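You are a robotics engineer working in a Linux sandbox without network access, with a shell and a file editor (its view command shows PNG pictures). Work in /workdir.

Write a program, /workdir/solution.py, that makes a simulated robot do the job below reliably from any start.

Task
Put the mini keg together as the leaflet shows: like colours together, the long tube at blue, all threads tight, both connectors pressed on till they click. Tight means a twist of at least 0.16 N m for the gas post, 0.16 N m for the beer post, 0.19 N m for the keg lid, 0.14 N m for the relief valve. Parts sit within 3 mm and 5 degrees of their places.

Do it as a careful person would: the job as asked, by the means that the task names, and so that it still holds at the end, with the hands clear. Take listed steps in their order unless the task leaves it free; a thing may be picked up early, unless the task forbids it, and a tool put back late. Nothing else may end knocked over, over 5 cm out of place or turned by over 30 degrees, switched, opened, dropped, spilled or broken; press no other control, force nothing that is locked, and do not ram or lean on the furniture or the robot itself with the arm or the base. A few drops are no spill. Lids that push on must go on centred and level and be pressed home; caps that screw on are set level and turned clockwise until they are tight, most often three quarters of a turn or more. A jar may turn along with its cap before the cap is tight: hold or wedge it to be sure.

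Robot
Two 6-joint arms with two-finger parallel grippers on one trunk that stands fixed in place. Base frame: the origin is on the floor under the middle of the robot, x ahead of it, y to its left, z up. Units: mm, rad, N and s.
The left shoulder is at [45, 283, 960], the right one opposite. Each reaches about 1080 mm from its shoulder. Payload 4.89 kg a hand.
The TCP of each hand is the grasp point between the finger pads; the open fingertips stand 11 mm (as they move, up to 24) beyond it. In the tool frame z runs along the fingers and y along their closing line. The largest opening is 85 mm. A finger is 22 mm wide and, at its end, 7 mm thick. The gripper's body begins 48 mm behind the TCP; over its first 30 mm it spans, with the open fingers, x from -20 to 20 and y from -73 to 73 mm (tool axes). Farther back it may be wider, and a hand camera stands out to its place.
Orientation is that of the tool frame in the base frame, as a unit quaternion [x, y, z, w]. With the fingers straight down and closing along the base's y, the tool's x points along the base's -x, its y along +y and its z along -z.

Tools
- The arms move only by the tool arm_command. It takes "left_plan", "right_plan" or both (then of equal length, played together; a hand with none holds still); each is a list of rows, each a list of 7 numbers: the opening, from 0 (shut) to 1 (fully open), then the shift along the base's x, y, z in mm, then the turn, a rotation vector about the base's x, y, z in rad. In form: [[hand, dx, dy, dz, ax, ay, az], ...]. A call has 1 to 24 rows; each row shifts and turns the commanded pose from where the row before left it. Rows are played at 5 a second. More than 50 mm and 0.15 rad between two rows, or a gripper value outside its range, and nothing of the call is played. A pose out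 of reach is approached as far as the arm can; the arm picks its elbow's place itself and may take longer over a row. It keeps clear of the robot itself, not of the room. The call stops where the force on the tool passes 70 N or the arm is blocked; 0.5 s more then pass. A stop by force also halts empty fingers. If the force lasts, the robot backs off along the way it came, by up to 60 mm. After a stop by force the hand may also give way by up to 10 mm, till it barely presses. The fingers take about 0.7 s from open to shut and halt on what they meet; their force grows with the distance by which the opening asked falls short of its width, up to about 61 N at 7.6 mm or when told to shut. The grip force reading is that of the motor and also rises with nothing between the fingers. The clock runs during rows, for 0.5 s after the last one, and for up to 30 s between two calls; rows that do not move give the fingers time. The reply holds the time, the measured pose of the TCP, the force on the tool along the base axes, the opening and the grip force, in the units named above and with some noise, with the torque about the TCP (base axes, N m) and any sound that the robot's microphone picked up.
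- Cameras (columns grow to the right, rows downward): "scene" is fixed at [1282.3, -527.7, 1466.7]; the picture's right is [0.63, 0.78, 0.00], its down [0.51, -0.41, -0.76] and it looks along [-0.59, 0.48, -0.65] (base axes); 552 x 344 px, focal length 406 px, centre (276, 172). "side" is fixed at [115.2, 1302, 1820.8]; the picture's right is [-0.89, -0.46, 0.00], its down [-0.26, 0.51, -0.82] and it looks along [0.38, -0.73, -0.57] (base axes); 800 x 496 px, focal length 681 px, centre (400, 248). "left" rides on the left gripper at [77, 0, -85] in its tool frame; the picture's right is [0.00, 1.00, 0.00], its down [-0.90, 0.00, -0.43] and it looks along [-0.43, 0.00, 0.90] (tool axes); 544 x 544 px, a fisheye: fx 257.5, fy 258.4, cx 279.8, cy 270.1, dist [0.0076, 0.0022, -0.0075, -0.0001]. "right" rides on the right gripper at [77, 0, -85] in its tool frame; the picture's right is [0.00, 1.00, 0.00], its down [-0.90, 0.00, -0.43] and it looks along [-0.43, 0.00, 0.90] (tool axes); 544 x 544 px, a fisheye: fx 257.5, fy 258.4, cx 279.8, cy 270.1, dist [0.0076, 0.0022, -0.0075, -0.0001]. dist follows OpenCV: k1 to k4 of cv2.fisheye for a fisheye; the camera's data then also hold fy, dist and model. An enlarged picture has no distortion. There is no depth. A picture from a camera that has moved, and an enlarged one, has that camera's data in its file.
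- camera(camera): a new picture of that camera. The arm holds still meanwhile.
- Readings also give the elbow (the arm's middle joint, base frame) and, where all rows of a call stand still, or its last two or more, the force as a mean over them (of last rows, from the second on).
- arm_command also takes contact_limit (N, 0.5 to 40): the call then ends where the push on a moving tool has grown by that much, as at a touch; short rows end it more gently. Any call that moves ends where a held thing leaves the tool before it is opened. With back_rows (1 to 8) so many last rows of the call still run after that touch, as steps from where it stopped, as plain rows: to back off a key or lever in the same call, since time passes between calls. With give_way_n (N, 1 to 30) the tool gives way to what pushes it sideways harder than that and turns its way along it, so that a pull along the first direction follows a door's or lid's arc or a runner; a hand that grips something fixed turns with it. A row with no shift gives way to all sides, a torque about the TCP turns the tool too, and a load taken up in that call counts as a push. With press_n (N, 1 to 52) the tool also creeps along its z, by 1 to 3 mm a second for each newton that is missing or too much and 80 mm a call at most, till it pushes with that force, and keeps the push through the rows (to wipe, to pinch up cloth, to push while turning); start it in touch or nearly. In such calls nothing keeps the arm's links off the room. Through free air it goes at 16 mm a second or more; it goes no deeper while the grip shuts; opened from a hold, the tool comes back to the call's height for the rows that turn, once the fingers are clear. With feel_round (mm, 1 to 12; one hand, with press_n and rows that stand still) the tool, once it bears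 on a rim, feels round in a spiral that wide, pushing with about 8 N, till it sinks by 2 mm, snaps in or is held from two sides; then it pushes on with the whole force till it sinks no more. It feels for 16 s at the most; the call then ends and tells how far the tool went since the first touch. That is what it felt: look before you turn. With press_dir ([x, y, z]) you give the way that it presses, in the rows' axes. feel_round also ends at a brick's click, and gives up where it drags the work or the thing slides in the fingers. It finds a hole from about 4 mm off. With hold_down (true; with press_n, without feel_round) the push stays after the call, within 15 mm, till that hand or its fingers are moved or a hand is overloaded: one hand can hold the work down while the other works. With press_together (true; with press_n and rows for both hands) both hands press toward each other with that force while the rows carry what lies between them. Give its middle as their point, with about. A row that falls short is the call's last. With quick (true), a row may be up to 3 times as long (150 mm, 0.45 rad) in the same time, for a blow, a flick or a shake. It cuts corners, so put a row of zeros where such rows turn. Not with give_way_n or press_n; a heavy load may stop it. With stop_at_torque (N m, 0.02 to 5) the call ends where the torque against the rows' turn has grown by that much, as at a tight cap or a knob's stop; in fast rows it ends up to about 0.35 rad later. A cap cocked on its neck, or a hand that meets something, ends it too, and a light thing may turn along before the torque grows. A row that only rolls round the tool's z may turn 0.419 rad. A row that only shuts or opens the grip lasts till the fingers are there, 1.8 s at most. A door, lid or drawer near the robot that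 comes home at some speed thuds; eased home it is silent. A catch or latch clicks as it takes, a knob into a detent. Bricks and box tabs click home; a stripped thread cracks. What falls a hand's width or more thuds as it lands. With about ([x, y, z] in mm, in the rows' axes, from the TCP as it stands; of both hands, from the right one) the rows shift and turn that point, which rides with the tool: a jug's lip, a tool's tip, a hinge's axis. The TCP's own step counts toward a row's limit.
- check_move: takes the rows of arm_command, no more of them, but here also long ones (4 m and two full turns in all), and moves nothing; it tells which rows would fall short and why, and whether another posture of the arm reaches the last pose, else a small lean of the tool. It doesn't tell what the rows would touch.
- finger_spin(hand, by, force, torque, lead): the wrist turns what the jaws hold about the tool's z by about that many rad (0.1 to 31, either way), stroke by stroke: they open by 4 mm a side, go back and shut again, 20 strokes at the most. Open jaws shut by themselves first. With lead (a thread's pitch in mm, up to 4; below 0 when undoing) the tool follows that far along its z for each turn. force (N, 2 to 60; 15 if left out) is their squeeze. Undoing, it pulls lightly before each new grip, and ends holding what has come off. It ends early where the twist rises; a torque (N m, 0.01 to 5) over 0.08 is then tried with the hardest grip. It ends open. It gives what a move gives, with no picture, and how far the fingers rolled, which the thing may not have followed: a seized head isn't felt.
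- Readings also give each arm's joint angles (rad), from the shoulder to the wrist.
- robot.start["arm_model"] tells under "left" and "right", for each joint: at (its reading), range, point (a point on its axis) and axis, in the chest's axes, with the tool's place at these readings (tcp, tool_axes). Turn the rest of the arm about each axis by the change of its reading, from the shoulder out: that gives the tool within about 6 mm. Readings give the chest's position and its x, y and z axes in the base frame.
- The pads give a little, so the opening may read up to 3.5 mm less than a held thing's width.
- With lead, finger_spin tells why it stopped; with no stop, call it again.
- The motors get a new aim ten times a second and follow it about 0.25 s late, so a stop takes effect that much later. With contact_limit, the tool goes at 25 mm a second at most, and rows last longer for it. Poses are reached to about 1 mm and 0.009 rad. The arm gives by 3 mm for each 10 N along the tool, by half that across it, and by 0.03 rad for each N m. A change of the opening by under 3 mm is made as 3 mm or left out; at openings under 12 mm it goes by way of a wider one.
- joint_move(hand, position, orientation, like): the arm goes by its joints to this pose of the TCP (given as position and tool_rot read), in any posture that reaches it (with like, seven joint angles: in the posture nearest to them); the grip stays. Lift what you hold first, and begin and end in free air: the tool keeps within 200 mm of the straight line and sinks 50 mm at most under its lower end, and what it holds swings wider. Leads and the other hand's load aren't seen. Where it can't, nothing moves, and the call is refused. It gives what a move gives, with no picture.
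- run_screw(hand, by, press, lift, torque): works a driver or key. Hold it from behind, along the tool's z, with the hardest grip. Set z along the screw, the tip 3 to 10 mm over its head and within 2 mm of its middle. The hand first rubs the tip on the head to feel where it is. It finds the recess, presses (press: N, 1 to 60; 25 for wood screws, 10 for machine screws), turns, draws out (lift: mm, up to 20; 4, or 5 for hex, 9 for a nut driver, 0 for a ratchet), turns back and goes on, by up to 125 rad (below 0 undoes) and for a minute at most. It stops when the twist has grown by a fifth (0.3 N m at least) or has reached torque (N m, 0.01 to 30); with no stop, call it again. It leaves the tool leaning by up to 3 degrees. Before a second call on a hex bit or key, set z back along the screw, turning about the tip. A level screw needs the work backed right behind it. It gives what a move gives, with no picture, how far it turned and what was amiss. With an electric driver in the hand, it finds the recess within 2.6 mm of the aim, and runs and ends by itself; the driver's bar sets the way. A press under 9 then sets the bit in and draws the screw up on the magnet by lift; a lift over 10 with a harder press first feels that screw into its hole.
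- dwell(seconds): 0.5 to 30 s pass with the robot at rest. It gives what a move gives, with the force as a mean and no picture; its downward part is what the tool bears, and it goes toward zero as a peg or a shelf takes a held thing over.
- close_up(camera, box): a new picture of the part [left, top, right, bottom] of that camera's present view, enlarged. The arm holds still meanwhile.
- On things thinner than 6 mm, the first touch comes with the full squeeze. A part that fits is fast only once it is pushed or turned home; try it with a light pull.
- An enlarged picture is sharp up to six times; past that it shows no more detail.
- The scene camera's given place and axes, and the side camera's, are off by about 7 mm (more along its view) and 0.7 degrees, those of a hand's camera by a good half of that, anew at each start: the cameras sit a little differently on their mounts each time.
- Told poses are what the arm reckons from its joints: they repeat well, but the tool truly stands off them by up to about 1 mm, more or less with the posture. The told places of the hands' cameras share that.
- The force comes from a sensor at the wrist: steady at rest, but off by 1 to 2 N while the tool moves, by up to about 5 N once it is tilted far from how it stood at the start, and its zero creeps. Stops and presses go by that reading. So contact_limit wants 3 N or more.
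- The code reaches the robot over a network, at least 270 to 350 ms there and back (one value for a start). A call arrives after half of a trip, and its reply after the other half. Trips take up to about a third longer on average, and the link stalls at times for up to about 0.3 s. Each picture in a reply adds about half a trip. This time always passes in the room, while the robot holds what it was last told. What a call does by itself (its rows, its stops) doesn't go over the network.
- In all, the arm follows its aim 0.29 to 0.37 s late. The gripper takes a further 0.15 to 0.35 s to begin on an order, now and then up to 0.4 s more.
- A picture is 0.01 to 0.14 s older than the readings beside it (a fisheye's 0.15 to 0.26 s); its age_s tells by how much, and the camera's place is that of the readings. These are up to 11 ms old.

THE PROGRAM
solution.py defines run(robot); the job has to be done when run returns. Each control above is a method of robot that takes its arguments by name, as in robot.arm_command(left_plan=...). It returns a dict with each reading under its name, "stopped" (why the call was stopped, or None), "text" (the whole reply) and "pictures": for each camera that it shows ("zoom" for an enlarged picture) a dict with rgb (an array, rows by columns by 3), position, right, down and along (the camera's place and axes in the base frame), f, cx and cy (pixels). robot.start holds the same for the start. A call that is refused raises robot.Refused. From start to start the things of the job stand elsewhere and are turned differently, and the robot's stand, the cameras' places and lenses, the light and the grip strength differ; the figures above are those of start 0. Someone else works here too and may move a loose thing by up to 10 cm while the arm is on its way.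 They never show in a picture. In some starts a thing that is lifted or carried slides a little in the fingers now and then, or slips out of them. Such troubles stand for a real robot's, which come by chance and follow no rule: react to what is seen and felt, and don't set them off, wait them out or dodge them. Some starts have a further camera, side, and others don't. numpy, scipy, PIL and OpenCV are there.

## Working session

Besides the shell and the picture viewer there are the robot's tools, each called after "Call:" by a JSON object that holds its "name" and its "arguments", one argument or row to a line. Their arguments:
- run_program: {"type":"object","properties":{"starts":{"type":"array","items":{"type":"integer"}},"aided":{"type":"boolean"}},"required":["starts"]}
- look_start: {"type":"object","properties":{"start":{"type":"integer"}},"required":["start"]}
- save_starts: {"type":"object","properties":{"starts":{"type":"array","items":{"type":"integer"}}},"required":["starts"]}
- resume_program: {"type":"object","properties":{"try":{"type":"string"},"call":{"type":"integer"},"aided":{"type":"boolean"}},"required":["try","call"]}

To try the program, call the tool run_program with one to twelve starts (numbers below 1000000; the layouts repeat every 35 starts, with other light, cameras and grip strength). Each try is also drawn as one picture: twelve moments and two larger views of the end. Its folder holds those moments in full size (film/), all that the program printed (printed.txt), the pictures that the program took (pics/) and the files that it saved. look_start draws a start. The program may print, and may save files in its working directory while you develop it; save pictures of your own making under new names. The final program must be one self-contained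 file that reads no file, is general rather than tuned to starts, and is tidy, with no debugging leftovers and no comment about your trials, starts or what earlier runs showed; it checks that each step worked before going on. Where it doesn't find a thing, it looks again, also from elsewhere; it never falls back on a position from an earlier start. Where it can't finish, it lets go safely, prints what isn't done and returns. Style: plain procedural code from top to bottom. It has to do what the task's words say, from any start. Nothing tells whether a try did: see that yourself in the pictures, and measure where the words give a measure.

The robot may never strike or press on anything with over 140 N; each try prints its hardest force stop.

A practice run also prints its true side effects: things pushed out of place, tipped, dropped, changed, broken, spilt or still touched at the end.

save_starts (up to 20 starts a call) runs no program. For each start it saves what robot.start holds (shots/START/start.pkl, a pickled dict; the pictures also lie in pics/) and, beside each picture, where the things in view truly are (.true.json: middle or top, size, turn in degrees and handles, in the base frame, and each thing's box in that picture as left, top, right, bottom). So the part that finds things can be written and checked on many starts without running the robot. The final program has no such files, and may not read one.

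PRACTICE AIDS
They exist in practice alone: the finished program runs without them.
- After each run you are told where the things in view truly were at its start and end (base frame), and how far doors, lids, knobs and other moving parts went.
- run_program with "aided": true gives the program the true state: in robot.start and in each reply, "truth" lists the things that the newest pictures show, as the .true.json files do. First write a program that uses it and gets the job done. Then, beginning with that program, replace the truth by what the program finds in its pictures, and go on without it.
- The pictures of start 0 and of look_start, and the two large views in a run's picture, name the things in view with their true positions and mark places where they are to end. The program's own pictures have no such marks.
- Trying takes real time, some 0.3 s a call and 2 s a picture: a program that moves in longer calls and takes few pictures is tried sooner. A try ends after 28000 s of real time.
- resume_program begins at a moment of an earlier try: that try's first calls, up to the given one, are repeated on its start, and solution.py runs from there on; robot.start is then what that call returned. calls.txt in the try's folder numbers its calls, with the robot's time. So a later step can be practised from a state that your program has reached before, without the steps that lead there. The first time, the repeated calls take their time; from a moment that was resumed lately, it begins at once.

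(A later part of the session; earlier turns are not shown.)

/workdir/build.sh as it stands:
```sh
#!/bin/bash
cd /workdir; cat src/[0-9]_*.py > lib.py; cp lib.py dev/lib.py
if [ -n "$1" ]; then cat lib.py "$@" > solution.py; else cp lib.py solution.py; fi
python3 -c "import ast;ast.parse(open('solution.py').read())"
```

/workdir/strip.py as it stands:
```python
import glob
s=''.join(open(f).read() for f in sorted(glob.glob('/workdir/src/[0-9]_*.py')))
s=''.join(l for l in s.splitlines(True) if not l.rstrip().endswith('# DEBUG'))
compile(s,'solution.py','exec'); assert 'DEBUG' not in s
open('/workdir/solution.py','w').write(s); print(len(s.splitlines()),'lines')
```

Call:
{"name": "run_program", "arguments": {
  "starts": [196,197,198,199,200,201,202,203,204,205,206,207]
}}

```text
start 196: the program ran to its end; ended at 1793 s after 659 calls; force stops 0; side effects: none; picture: runs/051_start196/film.png
truly, at the start (base frame, mm): mini keg middle [779.0, 9.0, 817.0], turned 150.0 degrees; short dip tube middle [830.0, 296.0, 770.0], turned -142.0 degrees; poppet middle [660.0, 261.0, 755.0], turned -41.0 degrees; long dip tube middle [870.0, -310.0, 819.0], turned -90.0 degrees; poppet middle [920.0, -346.0, 755.0], turned 3.0 degrees; gas post middle [896.0, 366.0, 762.0], turned -140.0 degrees; gas connector middle [725.0, 421.0, 759.0], turned 85.0 degrees; beer post middle [882.0, -178.0, 756.0], turned 121.0 degrees; beer connector middle [781.0, -325.0, 760.0], turned 56.0 degrees; keg lid middle [787.0, 363.0, 764.0], turned 76.0 degrees; relief valve middle [750.0, -178.0, 753.0], turned 98.0 degrees; beer fitting board middle [780.0, -270.0, 762.0], turned -90.0 degrees; gas fitting board middle [774.0, 335.0, 753.0], turned -97.0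 degrees
truly, at the end (base frame, mm): mini keg middle [759.0, 12.0, 817.0], turned 151.0 degrees; short dip tube middle [817.0, 21.0, 875.0], turned -138.0 degrees; poppet middle [817.0, 22.0, 906.0], turned -51.0 degrees; long dip tube middle [737.0, 67.0, 826.0], turned 6.0 degrees; poppet middle [737.0, 67.0, 906.0], turned 44.0 degrees; gas post middle [817.0, 21.0, 904.0], turned 180.0 degrees; gas connector middle [812.0, 13.0, 925.0], turned 151.0 degrees; beer post middle [737.0, 66.0, 904.0], turned 96.0 degrees; beer connector middle [732.0, 58.0, 925.0], turned 150.0 degrees; keg lid middle [745.0, -12.0, 896.0], turned 56.0 degrees; relief valve middle [745.0, -12.0, 914.0], turned 45.0 degrees; kitchen scale tare button middle [365.0, -664.0, 839.0], slid to -0.0 (shut 0.0, open 2.0); kitchen scale middle [420.0, -750.0, 829.0], turned 180.0 degrees; sponge middle [660.0, -690.0, 836.0], turned 0.0 degrees
truly, parts that move: kitchen scale tare button slides from 0 (shut) to 2 (open) mm: -0 at the start, -0 to -0 on the way, -0 at the end
The gas post has taken a twist of 0.30 N m.
The beer post has taken a twist of 0.29 N m.
The lid has taken a twist of 0.33 N m.
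The valve has taken a twist of 0.25 N m.
The keg is put together.

start 197: the program ran to its end; ended at 1738 s after 658 calls; force stops 0; side effects: none; picture: runs/051_start197/film.png
truly, at the start (base frame, mm): mini keg middle [846.0, -114.0, 817.0], turned -44.0 degrees; short dip tube middle [904.0, 208.0, 770.0], turned 80.0 degrees; poppet middle [923.0, 153.0, 745.0], turned -63.0 degrees; long dip tube middle [893.0, -456.0, 819.0], turned -105.0 degrees; poppet middle [929.0, -414.0, 754.0], turned 167.0 degrees; gas post middle [707.0, 164.0, 753.0], turned -115.0 degrees; gas connector middle [705.0, 321.0, 756.0], turned 115.0 degrees; beer post middle [723.0, -266.0, 753.0], turned 82.0 degrees; beer connector middle [769.0, -360.0, 760.0], turned 122.0 degrees; keg lid middle [824.0, 213.0, 764.0], turned 88.0 degrees; relief valve middle [848.0, -383.0, 762.0], turned -148.0 degrees; beer fitting board middle [816.0, -395.0, 762.0], turned -105.0 degrees
truly, at the end (base frame, mm): mini keg middle [847.0, -114.0, 817.0], turned -44.0 degrees; short dip tube middle [789.0, -107.0, 875.0], turned -63.0 degrees; poppet middle [789.0, -107.0, 906.0], turned -119.0 degrees; long dip tube middle [854.0, -171.0, 826.0], turned -101.0 degrees; poppet middle [854.0, -171.0, 906.0], turned 83.0 degrees; gas post middle [789.0, -107.0, 904.0], turned 145.0 degrees; gas connector middle [796.0, -100.0, 925.0], turned -45.0 degrees; beer post middle [854.0, -172.0, 903.0], turned 166.0 degrees; beer connector middle [861.0, -164.0, 925.0], turned -45.0 degrees; keg lid middle [866.0, -94.0, 896.0], turned 139.0 degrees; relief valve middle [866.0, -94.0, 914.0], turned 127.0 degrees; kitchen scale tare button middle [415.0, -764.0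, 839.0], slid to -0.0 (shut 0.0, open 2.0)
truly, parts that move: kitchen scale tare button slides from 0 (shut) to 2 (open) mm: -0 at the start, -0 to -0 on the way, -0 at the end; pizza box left side turns from 90 (shut) to 0 (open) degrees: 0 at the start, 0 to 0 on the way, 0 at the end; pizza box left back ear turns from 90 (shut) to 0 (open) degrees: 0 at the start, 0 to 0 on the way, 0 at the end; pizza box lid turns from 90 (shut) to 0 (open) degrees: 0 at the start, 0 to 0 on the way, 0 at the end; pizza box left lid wing turns from 90 (shut) to 0 (open) degrees: 0 at the start, 0 to 0 on the way, 0 at the end
The gas post has taken a twist of 0.29 N m.
The beer post has taken a twist of 0.30 N m.
The lid has taken a twist of 0.36 N m.
The valve has taken a twist of 0.32 N m.
The keg is put together.

start 198: the program ran to its end; ended at 1844 s after 744 calls; force stops 0; side effects: none; picture: runs/051_start198/film.png
truly, at the start (base frame, mm): mini keg middle [583.0, -500.0, 817.0], turned -156.0 degrees; short dip tube middle [900.0, -369.0, 770.0], turned 70.0 degrees; long dip tube middle [449.0, -782.0, 819.0], turned -131.0 degrees; poppet middle [323.0, -695.0, 754.0], turned -80.0 degrees; gas post middle [669.0, -263.0, 754.0], turned -46.0 degrees; gas connector middle [867.0, -201.0, 756.0], turned 121.0 degrees; beer post middle [394.0, -650.0, 762.0], turned 2.0 degrees; beer connector middle [375.0, -540.0, 755.0], turned -31.0 degrees; keg lid middle [762.0, -215.0, 764.0], turned 95.0 degrees; relief valve middle [413.0, -768.0, 762.0], turned -157.0 degrees; sponge middle [15.0, -919.0, 836.0], turned -45.0 degrees; pastry ball middle [-28.0, -1061.0, 836.0], turned -4.0 degrees; pastry ball middle [-77.0, -1011.0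, 836.0], turned 38.0 degrees; beer fitting board middle [408.0, -692.0, 762.0], turned -131.0 degrees
truly, at the end (base frame, mm): mini keg middle [584.0, -500.0, 817.0], turned -158.0 degrees; short dip tube middle [613.0, -449.0, 875.0], turned -148.0 degrees; long dip tube middle [528.0, -484.0, 826.0], turned 113.0 degrees; poppet middle [529.0, -484.0, 906.0], turned -18.0 degrees; gas post middle [613.0, -449.0, 904.0], turned -118.0 degrees; gas connector middle [616.0, -459.0, 925.0], turned -160.0 degrees; beer post middle [528.0, -484.0, 904.0], turned -96.0 degrees; beer connector middle [532.0, -493.0, 925.0], turned -158.0 degrees; keg lid middle [595.0, -526.0, 896.0], turned 73.0 degrees; relief valve middle [595.0, -526.0, 914.0], turned -146.0 degrees; beer fitting board middle [408.0, -692.0, 762.0], turned -131.0 degrees
truly, parts that move: pizza box left back ear turns from 90 (shut) to 0 (open) degrees: 0 at the start, 0 to 0 on the way, 0 at the end; pizza box left side turns from 90 (shut) to 0 (open) degrees: 0 at the start, 0 to 0 on the way, 0 at the end; pizza box lid turns from 90 (shut) to 0 (open) degrees: 0 at the start, 0 to 0 on the way, 0 at the end; pizza box left lid wing turns from 90 (shut) to 0 (open) degrees: 0 at the start, 0 to 0 on the way, 0 at the end; pizza box left front ear turns from 90 (shut) to 0 (open) degrees: -0 at the start, -0 to -0 on the way, -0 at the end
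The gas post has taken a twist of 0.29 N m.
The beer post has taken a twist of 0.29 N m.
The lid has taken a twist of 0.35 N m.
The valve has taken a twist of 0.32 N m.
The keg is put together.

start 199: the program ran to its end; ended at 1761 s after 632 calls; force stops 0; side effects: none; picture: runs/051_start199/film.png
truly, at the start (base frame, mm): mini keg middle [783.0, 39.0, 817.0], turned 45.0 degrees; short dip tube middle [780.0, 273.0, 770.0], turned -132.0 degrees; poppet middle [899.0, 223.0, 755.0], turned 15.0 degrees; long dip tube middle [870.0, -360.0, 819.0], turned -90.0 degrees; poppet middle [920.0, -399.0, 755.0], turned -162.0 degrees; gas post middle [843.0, 380.0, 753.0], turned 127.0 degrees; gas connector middle [687.0, 356.0, 760.0], turned -145.0 degrees; beer post middle [820.0, -412.0, 756.0], turned -93.0 degrees; beer connector middle [679.0, -253.0, 759.0], turned 89.0 degrees; keg lid middle [704.0, 266.0, 764.0], turned 16.0 degrees; relief valve middle [816.0, -346.0, 762.0], turned 180.0 degrees; gas fitting board middle [770.0, 281.0, 753.0], turned -100.0 degrees
truly, at the end (base frame, mm): mini keg middle [783.0, 40.0, 817.0], turned 44.0 degrees; short dip tube middle [775.0, -18.0, 875.0], turned -171.0 degrees; poppet middle [775.0, -17.0, 906.0], turned -12.0 degrees; long dip tube middle [841.0, 46.0, 826.0], turned 35.0 degrees; poppet middle [841.0, 47.0, 906.0], turned 160.0 degrees; gas post middle [775.0, -18.0, 904.0], turned -41.0 degrees; gas connector middle [768.0, -10.0, 925.0], turned 43.0 degrees; beer post middle [841.0, 47.0, 904.0], turned 157.0 degrees; beer connector middle [834.0, 54.0, 925.0], turned 44.0 degrees; keg lid middle [763.0, 60.0, 896.0], turned -4.0 degrees; relief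 valve middle [763.0, 60.0, 914.0], turned -10.0 degrees; kitchen scale tare button middle [365.0, -714.0, 839.0], slid to -0.0 (shut 0.0, open 2.0)
truly, parts that move: kitchen scale tare button slides from 0 (shut) to 2 (open) mm: -0 at the start, -0 to -0 on the way, -0 at the end
The gas post has taken a twist of 0.28 N m.
The beer post has taken a twist of 0.30 N m.
The lid has taken a twist of 0.33 N m.
The valve has taken a twist of 0.24 N m.
The keg is put together.

start 200: the program ran to its end; ended at 1828 s after 690 calls; force stops 0; side effects: none; picture: runs/051_start200/film.png
truly, at the start (base frame, mm): mini keg middle [792.0, -21.0, 817.0], turned -83.0 degrees; short dip tube middle [911.0, 188.0, 761.0], turned -171.0 degrees; poppet middle [776.0, 281.0, 754.0], turned 109.0 degrees; long dip tube middle [870.0, -325.0, 819.0], turned -83.0 degrees; poppet middle [925.0, -274.0, 745.0], turned -176.0 degrees; gas post middle [689.0, 233.0, 762.0], turned -56.0 degrees; gas connector middle [639.0, 288.0, 758.0], turned -173.0 degrees; beer post middle [644.0, -304.0, 763.0], turned -118.0 degrees; beer connector middle [669.0, -361.0, 760.0], turned 36.0 degrees; keg lid middle [766.0, 188.0, 761.0], turned 156.0 degrees; relief valve middle [818.0, -287.0, 762.0], turned 126.0 degrees; beer fitting board middle [776.0, -296.0, 762.0], turned -83.0 degrees; gas fitting board middle [780.0, 280.0, 753.0], turned -90.0 degrees
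truly, at the end (base frame, mm): mini keg middle [793.0, -20.0, 817.0], turned -84.0 degrees; short dip tube middle [752.0, 21.0, 875.0], turned -163.0 degrees; poppet middle [752.0, 21.0, 906.0], turned 135.0 degrees; long dip tube middle [762.0, -70.0, 826.0], turned -46.0 degrees; poppet middle [761.0, -70.0, 906.0], turned -21.0 degrees; gas post middle [752.0, 22.0, 904.0], turned -147.0 degrees; gas connector middle [762.0, 22.0, 925.0], turned -84.0 degrees; beer post middle [762.0, -70.0, 904.0], turned -80.0 degrees; beer connector middle [772.0, -69.0, 925.0], turned -83.0 degrees; keg lid middle [821.0, -18.0, 896.0], turned -93.0 degrees; relief valve middle [821.0, -18.0, 914.0], turned -4.0 degrees; kitchen scale tare button middle [365.0, -714.0, 839.0], slid to -0.0 (shut 0.0, open 2.0)
truly, parts that move: kitchen scale tare button slides from 0 (shut) to 2 (open) mm: -0 at the start, -0 to -0 on the way, -0 at the end
The gas post has taken a twist of 0.31 N m.
The beer post has taken a twist of 0.29 N m.
The lid has taken a twist of 0.33 N m.
The valve has taken a twist of 0.26 N m.
The keg is put together.

start 201: the program ran to its end; ended at 1847 s after 695 calls; force stops 0; side effects: none; picture: runs/051_start201/film.png
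truly, at the start (base frame, mm): mini keg middle [804.0, 78.0, 817.0], turned -131.0 degrees; short dip tube middle [828.0, 401.0, 770.0], turned 10.0 degrees; poppet middle [920.0, 343.0, 745.0], turned 105.0 degrees; long dip tube middle [871.0, -297.0, 819.0], turned -106.0 degrees; poppet middle [765.0, -234.0, 754.0], turned 123.0 degrees; gas post middle [877.0, 279.0, 762.0], turned 87.0 degrees; gas connector middle [698.0, 287.0, 760.0], turned 35.0 degrees; beer post middle [745.0, -344.0, 753.0], turned -82.0 degrees; beer connector middle [677.0, -270.0, 760.0], turned -168.0 degrees; keg lid middle [796.0, 317.0, 764.0], turned 86.0 degrees; relief valve middle [858.0, -227.0, 762.0], turned 164.0 degrees
truly, at the end (base frame, mm): mini keg middle [804.0, 78.0, 817.0], turned -131.0 degrees; short dip tube middle [807.0, 136.0, 875.0], turned -140.0 degrees; poppet middle [807.0, 136.0, 906.0], turned -49.0 degrees; long dip tube middle [746.0, 67.0, 826.0], turned -15.0 degrees; poppet middle [746.0, 67.0, 906.0], turned 158.0 degrees; gas post middle [808.0, 136.0, 904.0], turned -127.0 degrees; gas connector middle [815.0, 130.0, 925.0], turned -132.0 degrees; beer post middle [747.0, 67.0, 904.0], turned 96.0 degrees; beer connector middle [754.0, 61.0, 925.0], turned -132.0 degrees; keg lid middle [825.0, 59.0, 896.0], turned 74.0 degrees; relief valve middle [825.0, 59.0, 914.0], turned -178.0 degrees; kitchen scale tare button middle [365.0, -664.0, 839.0], slid to -0.0 (shut 0.0, open 2.0); kitchen scale middle [420.0, -750.0, 829.0], turned 180.0 degrees; sponge middle [660.0, -690.0, 836.0], turned 0.0 degrees
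truly, parts that move: kitchen scale tare button slides from 0 (shut) to 2 (open) mm: -0 at the start, -0 to -0 on the way, -0 at the end
The gas post has left the fingers.
The gas post has taken a twist of 0.30 N m.
The beer post has taken a twist of 0.28 N m.
The lid has taken a twist of 0.34 N m.
The valve has taken a twist of 0.26 N m.
The gas connector has left the fingers.
The keg is put together.

start 202: the program ran to its end; ended at 1732 s after 669 calls; force stops 0; side effects: none; picture: runs/051_start202/film.png
truly, at the start (base frame, mm): mini keg middle [772.0, -56.0, 817.0], turned 118.0 degrees; short dip tube middle [834.0, 215.0, 770.0], turned 21.0 degrees; poppet middle [863.0, 289.0, 754.0], turned -139.0 degrees; long dip tube middle [875.0, -422.0, 819.0], turned -99.0 degrees; poppet middle [761.0, -376.0, 754.0], turned -96.0 degrees; gas post middle [686.0, 287.0, 762.0], turned -26.0 degrees; gas connector middle [659.0, 142.0, 759.0], turned -94.0 degrees; beer post middle [696.0, -345.0, 763.0], turned -127.0 degrees; beer connector middle [700.0, -467.0, 751.0], turned -76.0 degrees; keg lid middle [895.0, 134.0, 760.0], turned 24.0 degrees; relief valve middle [743.0, -285.0, 762.0], turned -178.0 degrees; beer fitting board middle [792.0, -369.0, 762.0], turned -99.0 degrees
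truly, at the end (base frame, mm): mini keg middle [773.0, -56.0, 817.0], turned 117.0 degrees; short dip tube middle [826.0, -81.0, 875.0], turned -100.0 degrees; poppet middle [826.0, -81.0, 906.0], turned 92.0 degrees; long dip tube middle [784.0, 1.0, 826.0], turned 158.0 degrees; poppet middle [784.0, 1.0, 906.0], turned 144.0 degrees; gas post middle [826.0, -81.0, 904.0], turned 116.0 degrees; gas connector middle [817.0, -85.0, 925.0], turned 116.0 degrees; beer post middle [784.0, 1.0, 904.0], turned -98.0 degrees; beer connector middle [775.0, -3.0, 925.0], turned 119.0 degrees; keg lid middle [748.0, -69.0, 896.0], turned -3.0 degrees; relief valve middle [748.0, -69.0, 914.0], turned -152.0 degrees; kitchen scale tare button middle [365.0, -764.0, 839.0], slid to -0.0 (shut 0.0, open 2.0)
truly, parts that move: kitchen scale tare button slides from 0 (shut) to 2 (open) mm: -0 at the start, -0 to -0 on the way, -0 at the end
The long tube has slid in the fingers.
The gas post has taken a twist of 0.29 N m.
The beer post has taken a twist of 0.30 N m.
The lid has left the fingers.
The lid has taken a twist of 0.33 N m.
The valve has taken a twist of 0.32 N m.
The keg is put together.

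start 203: the program ran to its end; ended at 1733 s after 619 calls; force stops 1, the hardest at 70 N; side effects: none; picture: runs/051_start203/film.png
truly, at the start (base frame, mm): mini keg middle [783.0, 13.0, 817.0], turned -114.0 degrees; short dip tube middle [904.0, 233.0, 745.0], turned -147.0 degrees; poppet middle [791.0, 255.0, 754.0], turned -155.0 degrees; long dip tube middle [870.0, -310.0, 819.0], turned -90.0 degrees; poppet middle [780.0, -216.0, 754.0], turned -27.0 degrees; gas post middle [777.0, 359.0, 762.0], turned -50.0 degrees; gas connector middle [811.0, 300.0, 760.0], turned -158.0 degrees; beer post middle [870.0, -178.0, 756.0], turned 103.0 degrees; beer connector middle [668.0, -280.0, 760.0], turned -20.0 degrees; keg lid middle [695.0, 239.0, 761.0], turned -109.0 degrees; relief valve middle [665.0, -220.0, 762.0], turned -8.0 degrees; gas fitting board middle [799.0, 335.0, 753.0], turned -83.0 degrees; beer fitting board middle [780.0, -270.0, 762.0], turned -90.0 degrees
truly, at the end (base frame, mm): mini keg middle [785.0, 13.0, 817.0], turned -113.0 degrees; short dip tube middle [771.0, 69.0, 875.0], turned -95.0 degrees; poppet middle [771.0, 69.0, 906.0], turned 10.0 degrees; long dip tube middle [734.0, -15.0, 826.0], turned 152.0 degrees; poppet middle [734.0, -15.0, 906.0], turned -129.0 degrees; gas post middle [770.0, 69.0, 904.0], turned 92.0 degrees; gas connector middle [780.0, 65.0, 925.0], turned -113.0 degrees; beer post middle [734.0, -15.0, 904.0], turned 162.0 degrees; beer connector middle [743.0, -19.0, 925.0], turned -113.0 degrees; keg lid middle [811.0, 2.0, 896.0], turned -115.0 degrees; relief valve middle [811.0, 2.0, 914.0], turned -135.0 degrees; kitchen scale tare button middle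 [365.0, -664.0, 839.0], slid to -0.0 (shut 0.0, open 2.0); kitchen scale middle [420.0, -750.0, 829.0], turned 180.0 degrees; sponge middle [660.0, -690.0, 836.0], turned 0.0 degrees
truly, parts that move: kitchen scale tare button slides from 0 (shut) to 2 (open) mm: -0 at the start, -0 to -0 on the way, -0 at the end
The gas post has taken a twist of 0.29 N m.
The beer post has taken a twist of 0.28 N m.
The lid has taken a twist of 0.34 N m.
The valve has taken a twist of 0.24 N m.
The keg is put together.

start 204: the program ran to its end; ended at 1724 s after 641 calls; force stops 0; side effects: none; picture: runs/051_start204/film.png
truly, at the start (base frame, mm): mini keg middle [752.0, 60.0, 817.0], turned 115.0 degrees; short dip tube middle [895.0, 276.0, 770.0], turned 148.0 degrees; poppet middle [743.0, 315.0, 754.0], turned 10.0 degrees; long dip tube middle [870.0, -310.0, 819.0], turned -90.0 degrees; poppet middle [718.0, -219.0, 754.0], turned 83.0 degrees; gas post middle [772.0, 384.0, 763.0], turned 50.0 degrees; gas connector middle [785.0, 244.0, 760.0], turned -146.0 degrees; beer post middle [932.0, -205.0, 753.0], turned -14.0 degrees; beer connector middle [718.0, -286.0, 760.0], turned 110.0 degrees; keg lid middle [670.0, 261.0, 764.0], turned -44.0 degrees; relief valve middle [781.0, -219.0, 762.0], turned 38.0 degrees; gas fitting board middle [787.0, 311.0, 753.0], turned -92.0 degrees; beer fitting board middle [780.0, -270.0, 762.0], turned -90.0 degrees
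truly, at the end (base frame, mm): mini keg middle [753.0, 60.0, 817.0], turned 114.0 degrees; short dip tube middle [804.0, 33.0, 875.0], turned -70.0 degrees; poppet middle [804.0, 32.0, 906.0], turned 147.0 degrees; long dip tube middle [767.0, 117.0, 826.0], turned 167.0 degrees; poppet middle [767.0, 116.0, 906.0], turned 81.0 degrees; gas post middle [805.0, 33.0, 903.0], turned -134.0 degrees; gas connector middle [796.0, 29.0, 925.0], turned 114.0 degrees; beer post middle [767.0, 117.0, 904.0], turned -161.0 degrees; beer connector middle [758.0, 113.0, 925.0], turned 114.0 degrees; keg lid middle [727.0, 49.0, 896.0], turned -53.0 degrees; relief valve middle [727.0, 49.0, 914.0], turned 63.0 degrees; kitchen scale tare button middle [365.0, -664.0, 839.0], slid to -0.0 (shut 0.0, open 2.0); kitchen scale middle [420.0, -750.0, 829.0], turned 180.0 degrees; sponge middle [660.0, -690.0, 836.0], turned 0.0 degrees
truly, parts that move: kitchen scale tare button slides from 0 (shut) to 2 (open) mm: -0 at the start, -0 to -0 on the way, -0 at the end; pizza box lid turns from 90 (shut) to 0 (open) degrees: 0 at the start, 0 to 0 on the way, 0 at the end; pizza box left lid wing turns from 90 (shut) to 0 (open) degrees: 0 at the start, 0 to 0 on the way, 0 at the end
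The gas post has taken a twist of 0.37 N m.
The beer post has taken a twist of 0.30 N m.
The lid has taken a twist of 0.34 N m.
The valve has taken a twist of 0.24 N m.
The keg is put together.

start 205: the program ran to its end; ended at 1736 s after 664 calls; force stops 0; side effects: none; picture: runs/051_start205/film.png
truly, at the start (base frame, mm): mini keg middle [808.0, 72.0, 817.0], turned -7.0 degrees; short dip tube middle [909.0, 423.0, 770.0], turned -169.0 degrees; poppet middle [786.0, 374.0, 754.0], turned 14.0 degrees; long dip tube middle [880.0, -300.0, 819.0], turned -88.0 degrees; poppet middle [653.0, -165.0, 745.0], turned -176.0 degrees; gas post middle [689.0, 294.0, 762.0], turned 8.0 degrees; gas connector middle [688.0, 438.0, 757.0], turned 140.0 degrees; beer post middle [881.0, -354.0, 757.0], turned -87.0 degrees; beer connector middle [643.0, -289.0, 754.0], turned -122.0 degrees; keg lid middle [860.0, 253.0, 761.0], turned -100.0 degrees; relief valve middle [922.0, -363.0, 753.0], turned -11.0 degrees; gas fitting board middle [814.0, 349.0, 753.0], turned -92.0 degrees
truly, at the end (base frame, mm): mini keg middle [790.0, 86.0, 817.0], turned -8.0 degrees; short dip tube middle [740.0, 57.0, 875.0], turned -174.0 degrees; poppet middle [741.0, 57.0, 906.0], turned -22.0 degrees; long dip tube middle [831.0, 45.0, 826.0], turned 146.0 degrees; poppet middle [831.0, 45.0, 906.0], turned 76.0 degrees; gas post middle [740.0, 57.0, 904.0], turned 83.0 degrees; gas connector middle [741.0, 67.0, 925.0], turned -7.0 degrees; beer post middle [831.0, 45.0, 903.0], turned -87.0 degrees; beer connector middle [832.0, 54.0, 926.0], turned -7.0 degrees; keg lid middle [794.0, 114.0, 896.0], turned -120.0 degrees; relief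 valve middle [794.0, 114.0, 914.0], turned -29.0 degrees; kitchen scale tare button middle [365.0, -664.0, 839.0], slid to -0.0 (shut 0.0, open 2.0); kitchen scale middle [420.0, -750.0, 829.0], turned 180.0 degrees; sponge middle [660.0, -690.0, 836.0], turned 0.0 degrees
truly, parts that move: kitchen scale tare button slides from 0 (shut) to 2 (open) mm: -0 at the start, -0 to -0 on the way, -0 at the end
The gas post has taken a twist of 0.28 N m.
The beer post has taken a twist of 0.29 N m.
The lid has taken a twist of 0.33 N m.
The valve has taken a twist of 0.32 N m.
The keg is put together.

start 206: the program ran to its end; ended at 1876 s after 699 calls; force stops 0; side effects: none; picture: runs/051_start206/film.png
truly, at the start (base frame, mm): mini keg middle [644.0, -515.0, 817.0], turned -37.0 degrees; short dip tube middle [910.0, -303.0, 770.0], turned 179.0 degrees; poppet middle [823.0, -283.0, 754.0], turned 65.0 degrees; long dip tube middle [439.0, -776.0, 819.0], turned -137.0 degrees; poppet middle [417.0, -525.0, 755.0], turned -150.0 degrees; gas post middle [887.0, -256.0, 762.0], turned 107.0 degrees; gas connector middle [784.0, -92.0, 753.0], turned 140.0 degrees; beer post middle [507.0, -799.0, 753.0], turned -2.0 degrees; beer connector middle [280.0, -621.0, 758.0], turned 103.0 degrees; keg lid middle [950.0, -220.0, 764.0], turned -52.0 degrees; relief valve middle [370.0, -567.0, 762.0], turned -45.0 degrees; sponge middle [50.0, -884.0, 836.0], turned -45.0 degrees; pastry ball middle [7.0, -1025.0, 836.0], turned -4.0 degrees; pastry ball middle [-42.0, -976.0, 836.0], turned 38.0 degrees; pestle middle [-183.0, -948.0, 890.0], turned -45.0 degrees
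truly, at the end (base frame, mm): mini keg middle [647.0, -516.0, 817.0], turned -32.0 degrees; short dip tube middle [589.0, -522.0, 875.0], turned -18.0 degrees; poppet middle [590.0, -523.0, 906.0], turned -176.0 degrees; long dip tube middle [667.0, -571.0, 826.0], turned 95.0 degrees; poppet middle [667.0, -571.0, 906.0], turned -142.0 degrees; gas post middle [589.0, -522.0, 904.0], turned 100.0 degrees; gas connector middle [594.0, -513.0, 925.0], turned -31.0 degrees; beer post middle [667.0, -571.0, 904.0], turned 9.0 degrees; beer connector middle [672.0, -563.0, 925.0], turned -32.0 degrees; keg lid middle [662.0, -493.0, 896.0], turned 52.0 degrees; relief valve middle [662.0, -493.0, 914.0], turned -28.0 degrees; beer fitting board middle [407.0, -683.0, 762.0], turned -137.0 degrees
truly, parts that move: kitchen scale tare button slides from 0 (shut) to 2 (open) mm: -0 at the start, -0 to -0 on the way, -0 at the end; pizza box left back ear turns from 90 (shut) to 0 (open) degrees: 0 at the start, 0 to 0 on the way, 0 at the end; pizza box left lid wing turns from 90 (shut) to 0 (open) degrees: 0 at the start, 0 to 0 on the way, 0 at the end; pizza box left side turns from 90 (shut) to 0 (open) degrees: 0 at the start, 0 to 0 on the way, 0 at the end; pizza box left front ear turns from 90 (shut) to 0 (open) degrees: -0 at the start, -0 to -0 on the way, -0 at the end
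The long tube has left the fingers.
The gas post has taken a twist of 0.29 N m.
The beer post has taken a twist of 0.28 N m.
The lid has taken a twist of 0.34 N m.
The valve has taken a twist of 0.29 N m.
The gas connector has left the fingers.
The gas connector has left the fingers.
The beer connector has slid in the fingers.
The keg is put together.

start 207: the program ran to its end; ended at 1984 s after 732 calls; force stops 0; side effects: none; picture: runs/051_start207/film.png
truly, at the start (base frame, mm): mini keg middle [843.0, -5.0, 817.0], turned 105.0 degrees; short dip tube middle [972.0, 305.0, 761.0], turned -173.0 degrees; poppet middle [846.0, 343.0, 754.0], turned 107.0 degrees; long dip tube middle [929.0, -329.0, 819.0], turned -80.0 degrees; poppet middle [852.0, -276.0, 754.0], turned 129.0 degrees; gas post middle [728.0, 155.0, 753.0], turned 60.0 degrees; gas connector middle [691.0, 225.0, 760.0], turned -91.0 degrees; beer post middle [952.0, -172.0, 753.0], turned 107.0 degrees; beer connector middle [707.0, -326.0, 759.0], turned 168.0 degrees; keg lid middle [924.0, 202.0, 761.0], turned -167.0 degrees; relief valve middle [870.0, -371.0, 762.0], turned -27.0 degrees; gas fitting board middle [808.0, 280.0, 753.0], turned -86.0 degrees
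truly, at the end (base frame, mm): mini keg middle [829.0, -12.0, 817.0], turned 104.0 degrees; short dip tube middle [875.0, -48.0, 875.0], turned -173.0 degrees; poppet middle [875.0, -48.0, 906.0], turned 123.0 degrees; long dip tube middle [852.0, 41.0, 826.0], turned -63.0 degrees; poppet middle [852.0, 41.0, 906.0], turned 149.0 degrees; gas post middle [875.0, -48.0, 904.0], turned 61.0 degrees; gas connector middle [865.0, -50.0, 925.0], turned 104.0 degrees; beer post middle [852.0, 41.0, 904.0], turned 90.0 degrees; beer connector middle [842.0, 39.0, 925.0], turned 104.0 degrees; keg lid middle [802.0, -19.0, 896.0], turned 131.0 degrees; relief valve middle [802.0, -19.0, 914.0], turned -3.0 degrees; kitchen scale tare button middle [415.0, -714.0, 839.0], slid to -0.0 (shut 0.0, open 2.0)
truly, parts that move: kitchen scale tare button slides from 0 (shut) to 2 (open) mm: -0 at the start, -0 to -0 on the way, -0 at the end; pizza box left side turns from 90 (shut) to 0 (open) degrees: 0 at the start, 0 to 0 on the way, 0 at the end
The gas post has taken a twist of 0.28 N m.
The beer post has taken a twist of 0.31 N m.
The lid has taken a twist of 0.35 N m.
The valve has taken a twist of 0.24 N m.
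The beer connector has slid in the fingers.
The keg is put together.
```

```bash
cd /workdir; grep -v -E "^[0-9]+ [0-9.]+ s (arm_command|close_up)$" runs/051_start203/calls.txt | head -40; cat src/8_fasten.py
```

```text
291 759.1 s finger_spin
336 926.8 s finger_spin
405 1164.6 s finger_spin
475 1386.1 s finger_spin


# ---------------------------------------------------------------- fastening

# A threaded part's width, the height of the fingertips on it, its lead, and the twist in N m that counts as tight.
THREADS = {"post": (27.4, 3.5, 1.5, 0.16), "lid": (57.8, 5, 2.0, 0.19), "valve": (25.2, 12, 1.25, 0.14)}
FREE_RUN = 17.2  # how far, in rad, a thread is spun down: a little short of where it begins to bite


def reach_from_above(name, opening, tips, yaws, turn=0.0):
    """Brings a hand straight down round a part on its seat, till the fingertips are so far over the part's lower end.

    Of the yaws, it takes the one that leaves the wrist most room for a turn. Gives the hand, or None.
    """
    thing, part = cell["things"][name], PARTS[name]
    height = thing["pose"][2, 3] - seat_pose(name, 0)[2, 3]
    top = thing["shape"][0]["z"].max()
    tools = seat_pose(name, height + top + 10 + fingertip(opening)) @ about(2, yaws) @ DOWNWARD
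    middle = frame(tools[0, :3, 3]) @ DOWNWARD
    hand = min(HANDS, key=lambda side: strain(side, middle) + 1e-4 * length(middle[:3, 3] - tool_pose(side)[:3, 3]))
    rolls = abs(posture(hand, np.stack([tools, tools @ about(2, -turn)]))[0][..., 3])
    cell["opening"][hand] = opening
    if not travel(hand, tools[np.argmin(np.maximum(rolls[0] + 0.2, rolls[1]))], rest=2):
        return None
    if not sight_keg(hand, part.port + (height + top / 2) * UP, keg_with(name, thing["pose"])):
        return None
    steer(hand, fingertip(opening) * UP, seat_pose(name, height + top + 6)[:3, 3])
    sinking = fingertip(max(opening - 14, 0)) - fingertip(opening)
    if nudge(hand, (tips + sinking - top - 6) * UP, speed=4, contact_limit=6):
        back_off(hand)
        return None
    return hand


def push_home(name):
    """Pushes a tube that sticks in its port down with the shut fingers."""
    hand = reach_from_above(name, 0, cell["things"][name]["shape"][0]["z"].max() + 3, circle(12))
    if hand:
        nudge(hand, -40 * UP, speed=2, contact_limit=5)
        play(hand, np.zeros((10, 6)), press_n=25)
        back_off(hand)


def twist(hand):
    """The torque, in N m, with which something resists a clockwise turn of the tool."""
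    return cell["reading"][hand + "_wrist_torque"][2]


def screw_down(name, loose):
    """Tightens a part, after running it down its thread if it is loose; tells whether the twist was reached.

    While it tightens, the hand also presses the keg onto the table, so that it cannot turn along.
    """
    width, tips, lead, tight = THREADS[cell["things"][name]["kind"]]
    hand = reach_from_above(name, width + 14, tips, circle(12))
    if hand is None:
        return False
    if loose:
        cell["reading"] = cell["robot"].finger_spin(hand=hand, by=FREE_RUN, lead=lead)
        cell["aim"][hand] = tool_pose(hand)
        tell(cell["robot"], name)  # DEBUG
    tool = tool_pose(hand)
    move(hand, tool @ about(2, -1 - posture(hand, tool)[0][3]), rest=2)
    idle, degrees, rising = twist(hand), 1, False
    set_jaws(hand, width - 12)
    play(hand, np.zeros((8, 6)), press_n=12, hold_down=True)
    for count in range(65):
        steps = [np.append(np.zeros(3), -DEG * UP)] * degrees + [np.zeros(6)] * 2
        stopped = play(hand, steps, **({"stop_at_torque": 1.5 * tight} if degrees > 1 else {}))
        reached = twist(hand) - idle
        enough = reached > 1.7 * tight
        if (enough and degrees == 0) or posture(hand, tool_pose(hand))[0][3] > 2.7:
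            break
        if stopped:
            play(hand, np.zeros((8, 6)), press_n=12, hold_down=True)
        rising = rising or stopped or reached > tight
        degrees = 0 if enough else 1 if rising or count < 2 else 8
    print(f"The {name} has taken a twist of {reached:.2f} N m.")
    cell["aim"][hand] = tool_pose(hand)
    back_off(hand)
    return reached > 1.4 * tight


def press_on(name, yaw, forces=(15, 28, 38, 45, 52)):
    """Turns a connector's barb to where the leaflet shows it and presses it ever harder; tells whether it clicked."""
    hand = reach_from_above(name, 39, 15.5, yaw + np.array([-0.5, 0.5]) * np.pi, -yaw)
    if hand is None:
        return False
    set_jaws(hand, 13)
    tool = tool_pose(hand)
    turned = frame(tool[:3, 3], -yaw * UP) @ frame(-tool[:3, 3]) @ tool
    move(hand, turned, rest=1)
    cell["things"][name]["pose"] = tool_pose(hand) @ inverse(tool) @ cell["things"][name]["pose"]
    clicked = False
    for force in forces:
        if clicked or length(turn_between(tool_pose(hand), turned)) > 2.5 * DEG:
            break
        play(hand, np.zeros((12, 6)), press_n=force)
        clicked = heard("snap") or heard("click")
        print("  pressed", force, clicked)  # DEBUG
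    back_off(hand)
    return clicked
```

View /workdir/runs/051_start203/film.png

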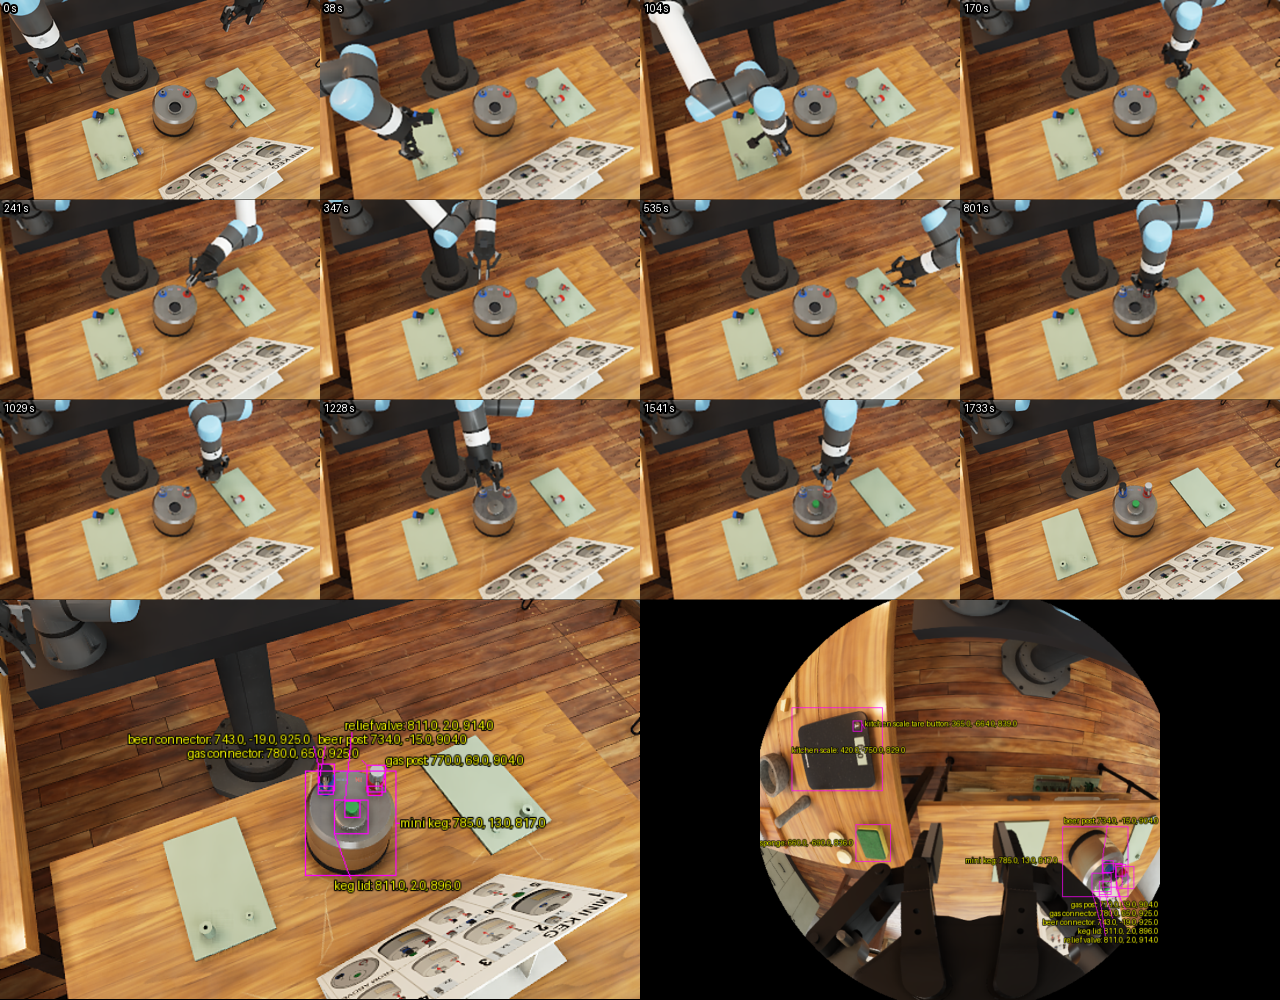

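```bash
cd /workdir && ./build.sh exp/common.py; cat sm.sh; cat exp/common.py | head -70
```

```text
#!/bin/bash
for d in $(ls -d /workdir/runs/$1_start* | sort -V); do echo "== ${d##*start}: $(grep -E "DONE|FAILED|DROPPED|SLIPPED|NOT SEEN|ASKEW|KEG LOST|Stopped|Trace|Error|twist|False$" $d/log.txt | grep -v pressed | sed -E 's/DONE (.)[a-z]* ?(.{0,3}).*/+\1\2/; s/ *twist [a-z ]+/t/; s/ *plan .*False/stage/' | tr '\n' ';' | tr -s ' ' | cut -c1-420)"; done


# ---- development only
import sys, pickle, time, traceback
np.set_printoptions(precision=2,suppress=True,linewidth=200)
TRUTH={}
NAMES={'mini keg':'keg','short dip tube':'short tube','long dip tube':'long tube','keg lid':'lid','relief valve':'valve'}
def note_truth(r):
    for t in r.get('truth') or []:
        if isinstance(t,str): continue
        n=NAMES.get(t['name'],t['name'])
        if n=='poppet':
            ks=[k for k in TRUTH if k.startswith('poppet')]
            near=[k for k in ks if length(np.subtract(TRUTH[k]['centre'],t['centre']))<120]
            n=near[0] if near else 'poppet%d'%len(ks)
        TRUTH[n]=t
class Spy:
    def __init__(s,r): s.r=r; s.start=r.start; s.Refused=r.Refused; s.n=0; s.last=r.start; s.take(r.start)
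    def take(s,x):
        t=x.get('truth')
        if isinstance(t,dict): t=t.get('things')
        note_truth({'truth':t})
    def note(s,k,a,x):
        h=a.get('hand') or ('left' if 'left_plan' in a else 'right'); rows=a.get(h+'_plan')
        t='%d %s %s %s'%(s.n,x.get('time_s',''),k[:5],{p:q for p,q in a.items() if not p.endswith('_plan')} or '')
        if rows: t+=' %s x%d o%.1f %s %s'%(h[0],len(rows),rows[-1][0]*85,np.sum(rows,axis=0)[1:4].round(1),np.sum(rows,axis=0)[4:].round(2))
        if h+'_position' in x: t+=' -> p%s f%s t%s w%s j%.2f %s'%(x[h+'_position'],x.get(h+'_mean force') or x[h+'_wrist_force'],x[h+'_wrist_torque'],x[h+'_gripper_width'],x[h+'_joint angles'][-1],' | '.join(l for l in x['text'].split('\n') if not l.startswith(('left_','right_','chest','time','truth')) and 'joints allow' not in l and 'stops so far' not in l)[:200])
        open('calls.log','a').write(' '.join(t.replace(',','').replace("'",'').split())+'\n')
    def __getattr__(s,k):
        def f(**a):
            x=getattr(s.r,k)(**a); s.n+=1; s.last=x; s.take(x)
            try: s.note(k,a,x)
            except Exception as e: print('note',e,list(x))
            return x
        return f
def slim(v,**k):
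    return None if v is None else dict({a:b for a,b in v.items() if a not in('maps',)},**k)
main=run
def choose(r): return r
def run(robot):
    sys.stdout=open('log.txt','w',buffering=1)
    try: main(Spy(robot))
    except Exception: traceback.print_exc(file=sys.stdout)
KEPT=[]
def keep(tag,view,shape,pose):
    KEPT.append(dict(slim(view),tag=tag,shape=shape,fit=pose)); pickle.dump(KEPT[-1],open('keep%03d.pkl'%len(KEPT),'wb'))
def tell(robot,n):
    if not TRUTH: return
    r=robot.camera(camera='scene'); k=TRUTH['keg']; K=frame([*k['centre'][:2],740],[0,0,k['yaw']*DEG])
    for m,t in TRUTH.items():
        if m==n or ('poppet' in n and 'poppet' in m and t['centre'][2]>800 and length(point(inverse(K),t['centre'])-PARTS[n].port)<60): print('  TRUE',m,point(inverse(K),t['centre']),t['tilt'],t['yaw']-k['yaw'],np.subtract(t['foot_top_z'],880),'keg',k['centre'],k['yaw'],'call',robot.n)
def save_cell(robot):
    pickle.dump({k:v for k,v in cell.items() if k not in('robot','reading')},open('cell%04d.pkl'%robot.n,'wb'))
def resume(robot,path=None):
    robot.start=dict(robot.start,pictures={h:robot.camera(camera=h)['pictures'][h] for h in HANDS})
    if 'left_position' not in robot.start: robot.start=dict(robot.dwell(seconds=.5),pictures=robot.start['pictures'])
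    set_up(robot)
    if path:
        try: cell.update(pickle.load(open('/workdir/runs/'+path,'rb'))); print('loaded')
        except Exception as e: print('no load',e)
def held_truth(n):
    t=cell['robot'].last.get('truth') if hasattr(cell.get('robot'),'last') else None
    if isinstance(t,dict): t=t.get('things')
    th=cell['things'][n]; P=tool_pose(cell['holder'])@th['grip']; c=carry(P,th['cloud']); m=point(P,(0,0,th['shape'][0]['z'].max()/2))
    for x in t or []:
        if not isinstance(x,str) and n.split()[-1] in x['name'] and length(m-x['centre'])<30: print('  HELD TRUE',x['centre']-m,'tilt',x['tilt'],round(lean(P)/DEG,1))
```

Call:
{"name": "run_program", "arguments": {
  "starts": [203,198],
  "aided": true
}}

```text
start 203: the program ran to its end; ended at 1872 s after 720 calls; force stops 0; side effects: none; picture: runs/052_start203/film.png
truly, at the start (base frame, mm): mini keg middle [783.0, 13.0, 817.0], turned -114.0 degrees; short dip tube middle [904.0, 233.0, 745.0], turned -147.0 degrees; poppet middle [791.0, 255.0, 754.0], turned -155.0 degrees; long dip tube middle [870.0, -310.0, 819.0], turned -90.0 degrees; poppet middle [780.0, -216.0, 754.0], turned -27.0 degrees; gas post middle [777.0, 359.0, 762.0], turned -50.0 degrees; gas connector middle [811.0, 300.0, 760.0], turned -158.0 degrees; beer post middle [870.0, -178.0, 756.0], turned 103.0 degrees; beer connector middle [668.0, -280.0, 760.0], turned -20.0 degrees; keg lid middle [695.0, 239.0, 761.0], turned -109.0 degrees; relief valve middle [665.0, -220.0, 762.0], turned -8.0 degrees; gas fitting board middle [799.0, 335.0, 753.0], turned -83.0 degrees; beer fitting board middle [780.0, -270.0, 762.0], turned -90.0 degrees
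truly, at the end (base frame, mm): mini keg middle [786.0, 12.0, 817.0], turned -115.0 degrees; short dip tube middle [773.0, 68.0, 875.0], turned -95.0 degrees; poppet middle [773.0, 68.0, 906.0], turned 10.0 degrees; long dip tube middle [734.0, -15.0, 826.0], turned -17.0 degrees; poppet middle [734.0, -15.0, 906.0], turned -125.0 degrees; gas post middle [773.0, 69.0, 904.0], turned 94.0 degrees; gas connector middle [782.0, 64.0, 925.0], turned -115.0 degrees; beer post middle [734.0, -15.0, 903.0], turned -65.0 degrees; beer connector middle [743.0, -19.0, 925.0], turned -115.0 degrees; keg lid middle [812.0, 0.0, 896.0], turned -109.0 degrees; relief valve middle [812.0, 0.0, 914.0], turned -139.0 degrees; kitchen scale tare button middle [365.0, -664.0, 839.0], slid to -0.0 (shut 0.0, open 2.0); kitchen scale middle [420.0, -750.0, 829.0], turned 180.0 degrees; sponge middle [660.0, -690.0, 836.0], turned 0.0 degrees
truly, parts that move: kitchen scale tare button slides from 0 (shut) to 2 (open) mm: -0 at the start, -0 to -0 on the way, -0 at the end

start 198: the program ran to its end; ended at 1608 s after 666 calls; force stops 0; side effects: none; picture: runs/052_start198/film.png
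truly, at the start (base frame, mm): mini keg middle [583.0, -500.0, 817.0], turned -156.0 degrees; short dip tube middle [900.0, -369.0, 770.0], turned 70.0 degrees; long dip tube middle [449.0, -782.0, 819.0], turned -131.0 degrees; poppet middle [323.0, -695.0, 754.0], turned -80.0 degrees; gas post middle [669.0, -263.0, 754.0], turned -46.0 degrees; gas connector middle [867.0, -201.0, 756.0], turned 121.0 degrees; beer post middle [394.0, -650.0, 762.0], turned 2.0 degrees; beer connector middle [375.0, -540.0, 755.0], turned -31.0 degrees; keg lid middle [762.0, -215.0, 764.0], turned 95.0 degrees; relief valve middle [413.0, -768.0, 762.0], turned -157.0 degrees; sponge middle [15.0, -919.0, 836.0], turned -45.0 degrees; pastry ball middle [-28.0, -1061.0, 836.0], turned -4.0 degrees; pastry ball middle [-77.0, -1011.0, 836.0], turned 38.0 degrees; beer fitting board middle [408.0, -692.0, 762.0], turned -131.0 degrees
truly, at the end (base frame, mm): mini keg middle [583.0, -500.0, 817.0], turned -157.0 degrees; short dip tube middle [612.0, -448.0, 875.0], turned -11.0 degrees; long dip tube middle [527.0, -485.0, 826.0], turned 62.0 degrees; poppet middle [527.0, -485.0, 906.0], turned -45.0 degrees; gas post middle [612.0, -449.0, 903.0], turned -125.0 degrees; gas connector middle [616.0, -458.0, 925.0], turned -156.0 degrees; beer post middle [527.0, -484.0, 904.0], turned -101.0 degrees; beer connector middle [531.0, -493.0, 925.0], turned -158.0 degrees; keg lid middle [594.0, -525.0, 896.0], turned 65.0 degrees; relief valve middle [594.0, -525.0, 914.0], turned -136.0 degrees; beer fitting board middle [408.0, -692.0, 762.0], turned -131.0 degrees
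truly, parts that move: pizza box left back ear turns from 90 (shut) to 0 (open) degrees: 0 at the start, 0 to 0 on the way, 0 at the end; pizza box left side turns from 90 (shut) to 0 (open) degrees: 0 at the start, 0 to 0 on the way, 0 at the end; pizza box lid turns from 90 (shut) to 0 (open) degrees: 0 at the start, 0 to 0 on the way, 0 at the end; pizza box left lid wing turns from 90 (shut) to 0 (open) degrees: 0 at the start, 0 to 0 on the way, 0 at the end; pizza box left front ear turns from 90 (shut) to 0 (open) degrees: -0 at the start, -0 to -0 on the way, -0 at the end
```

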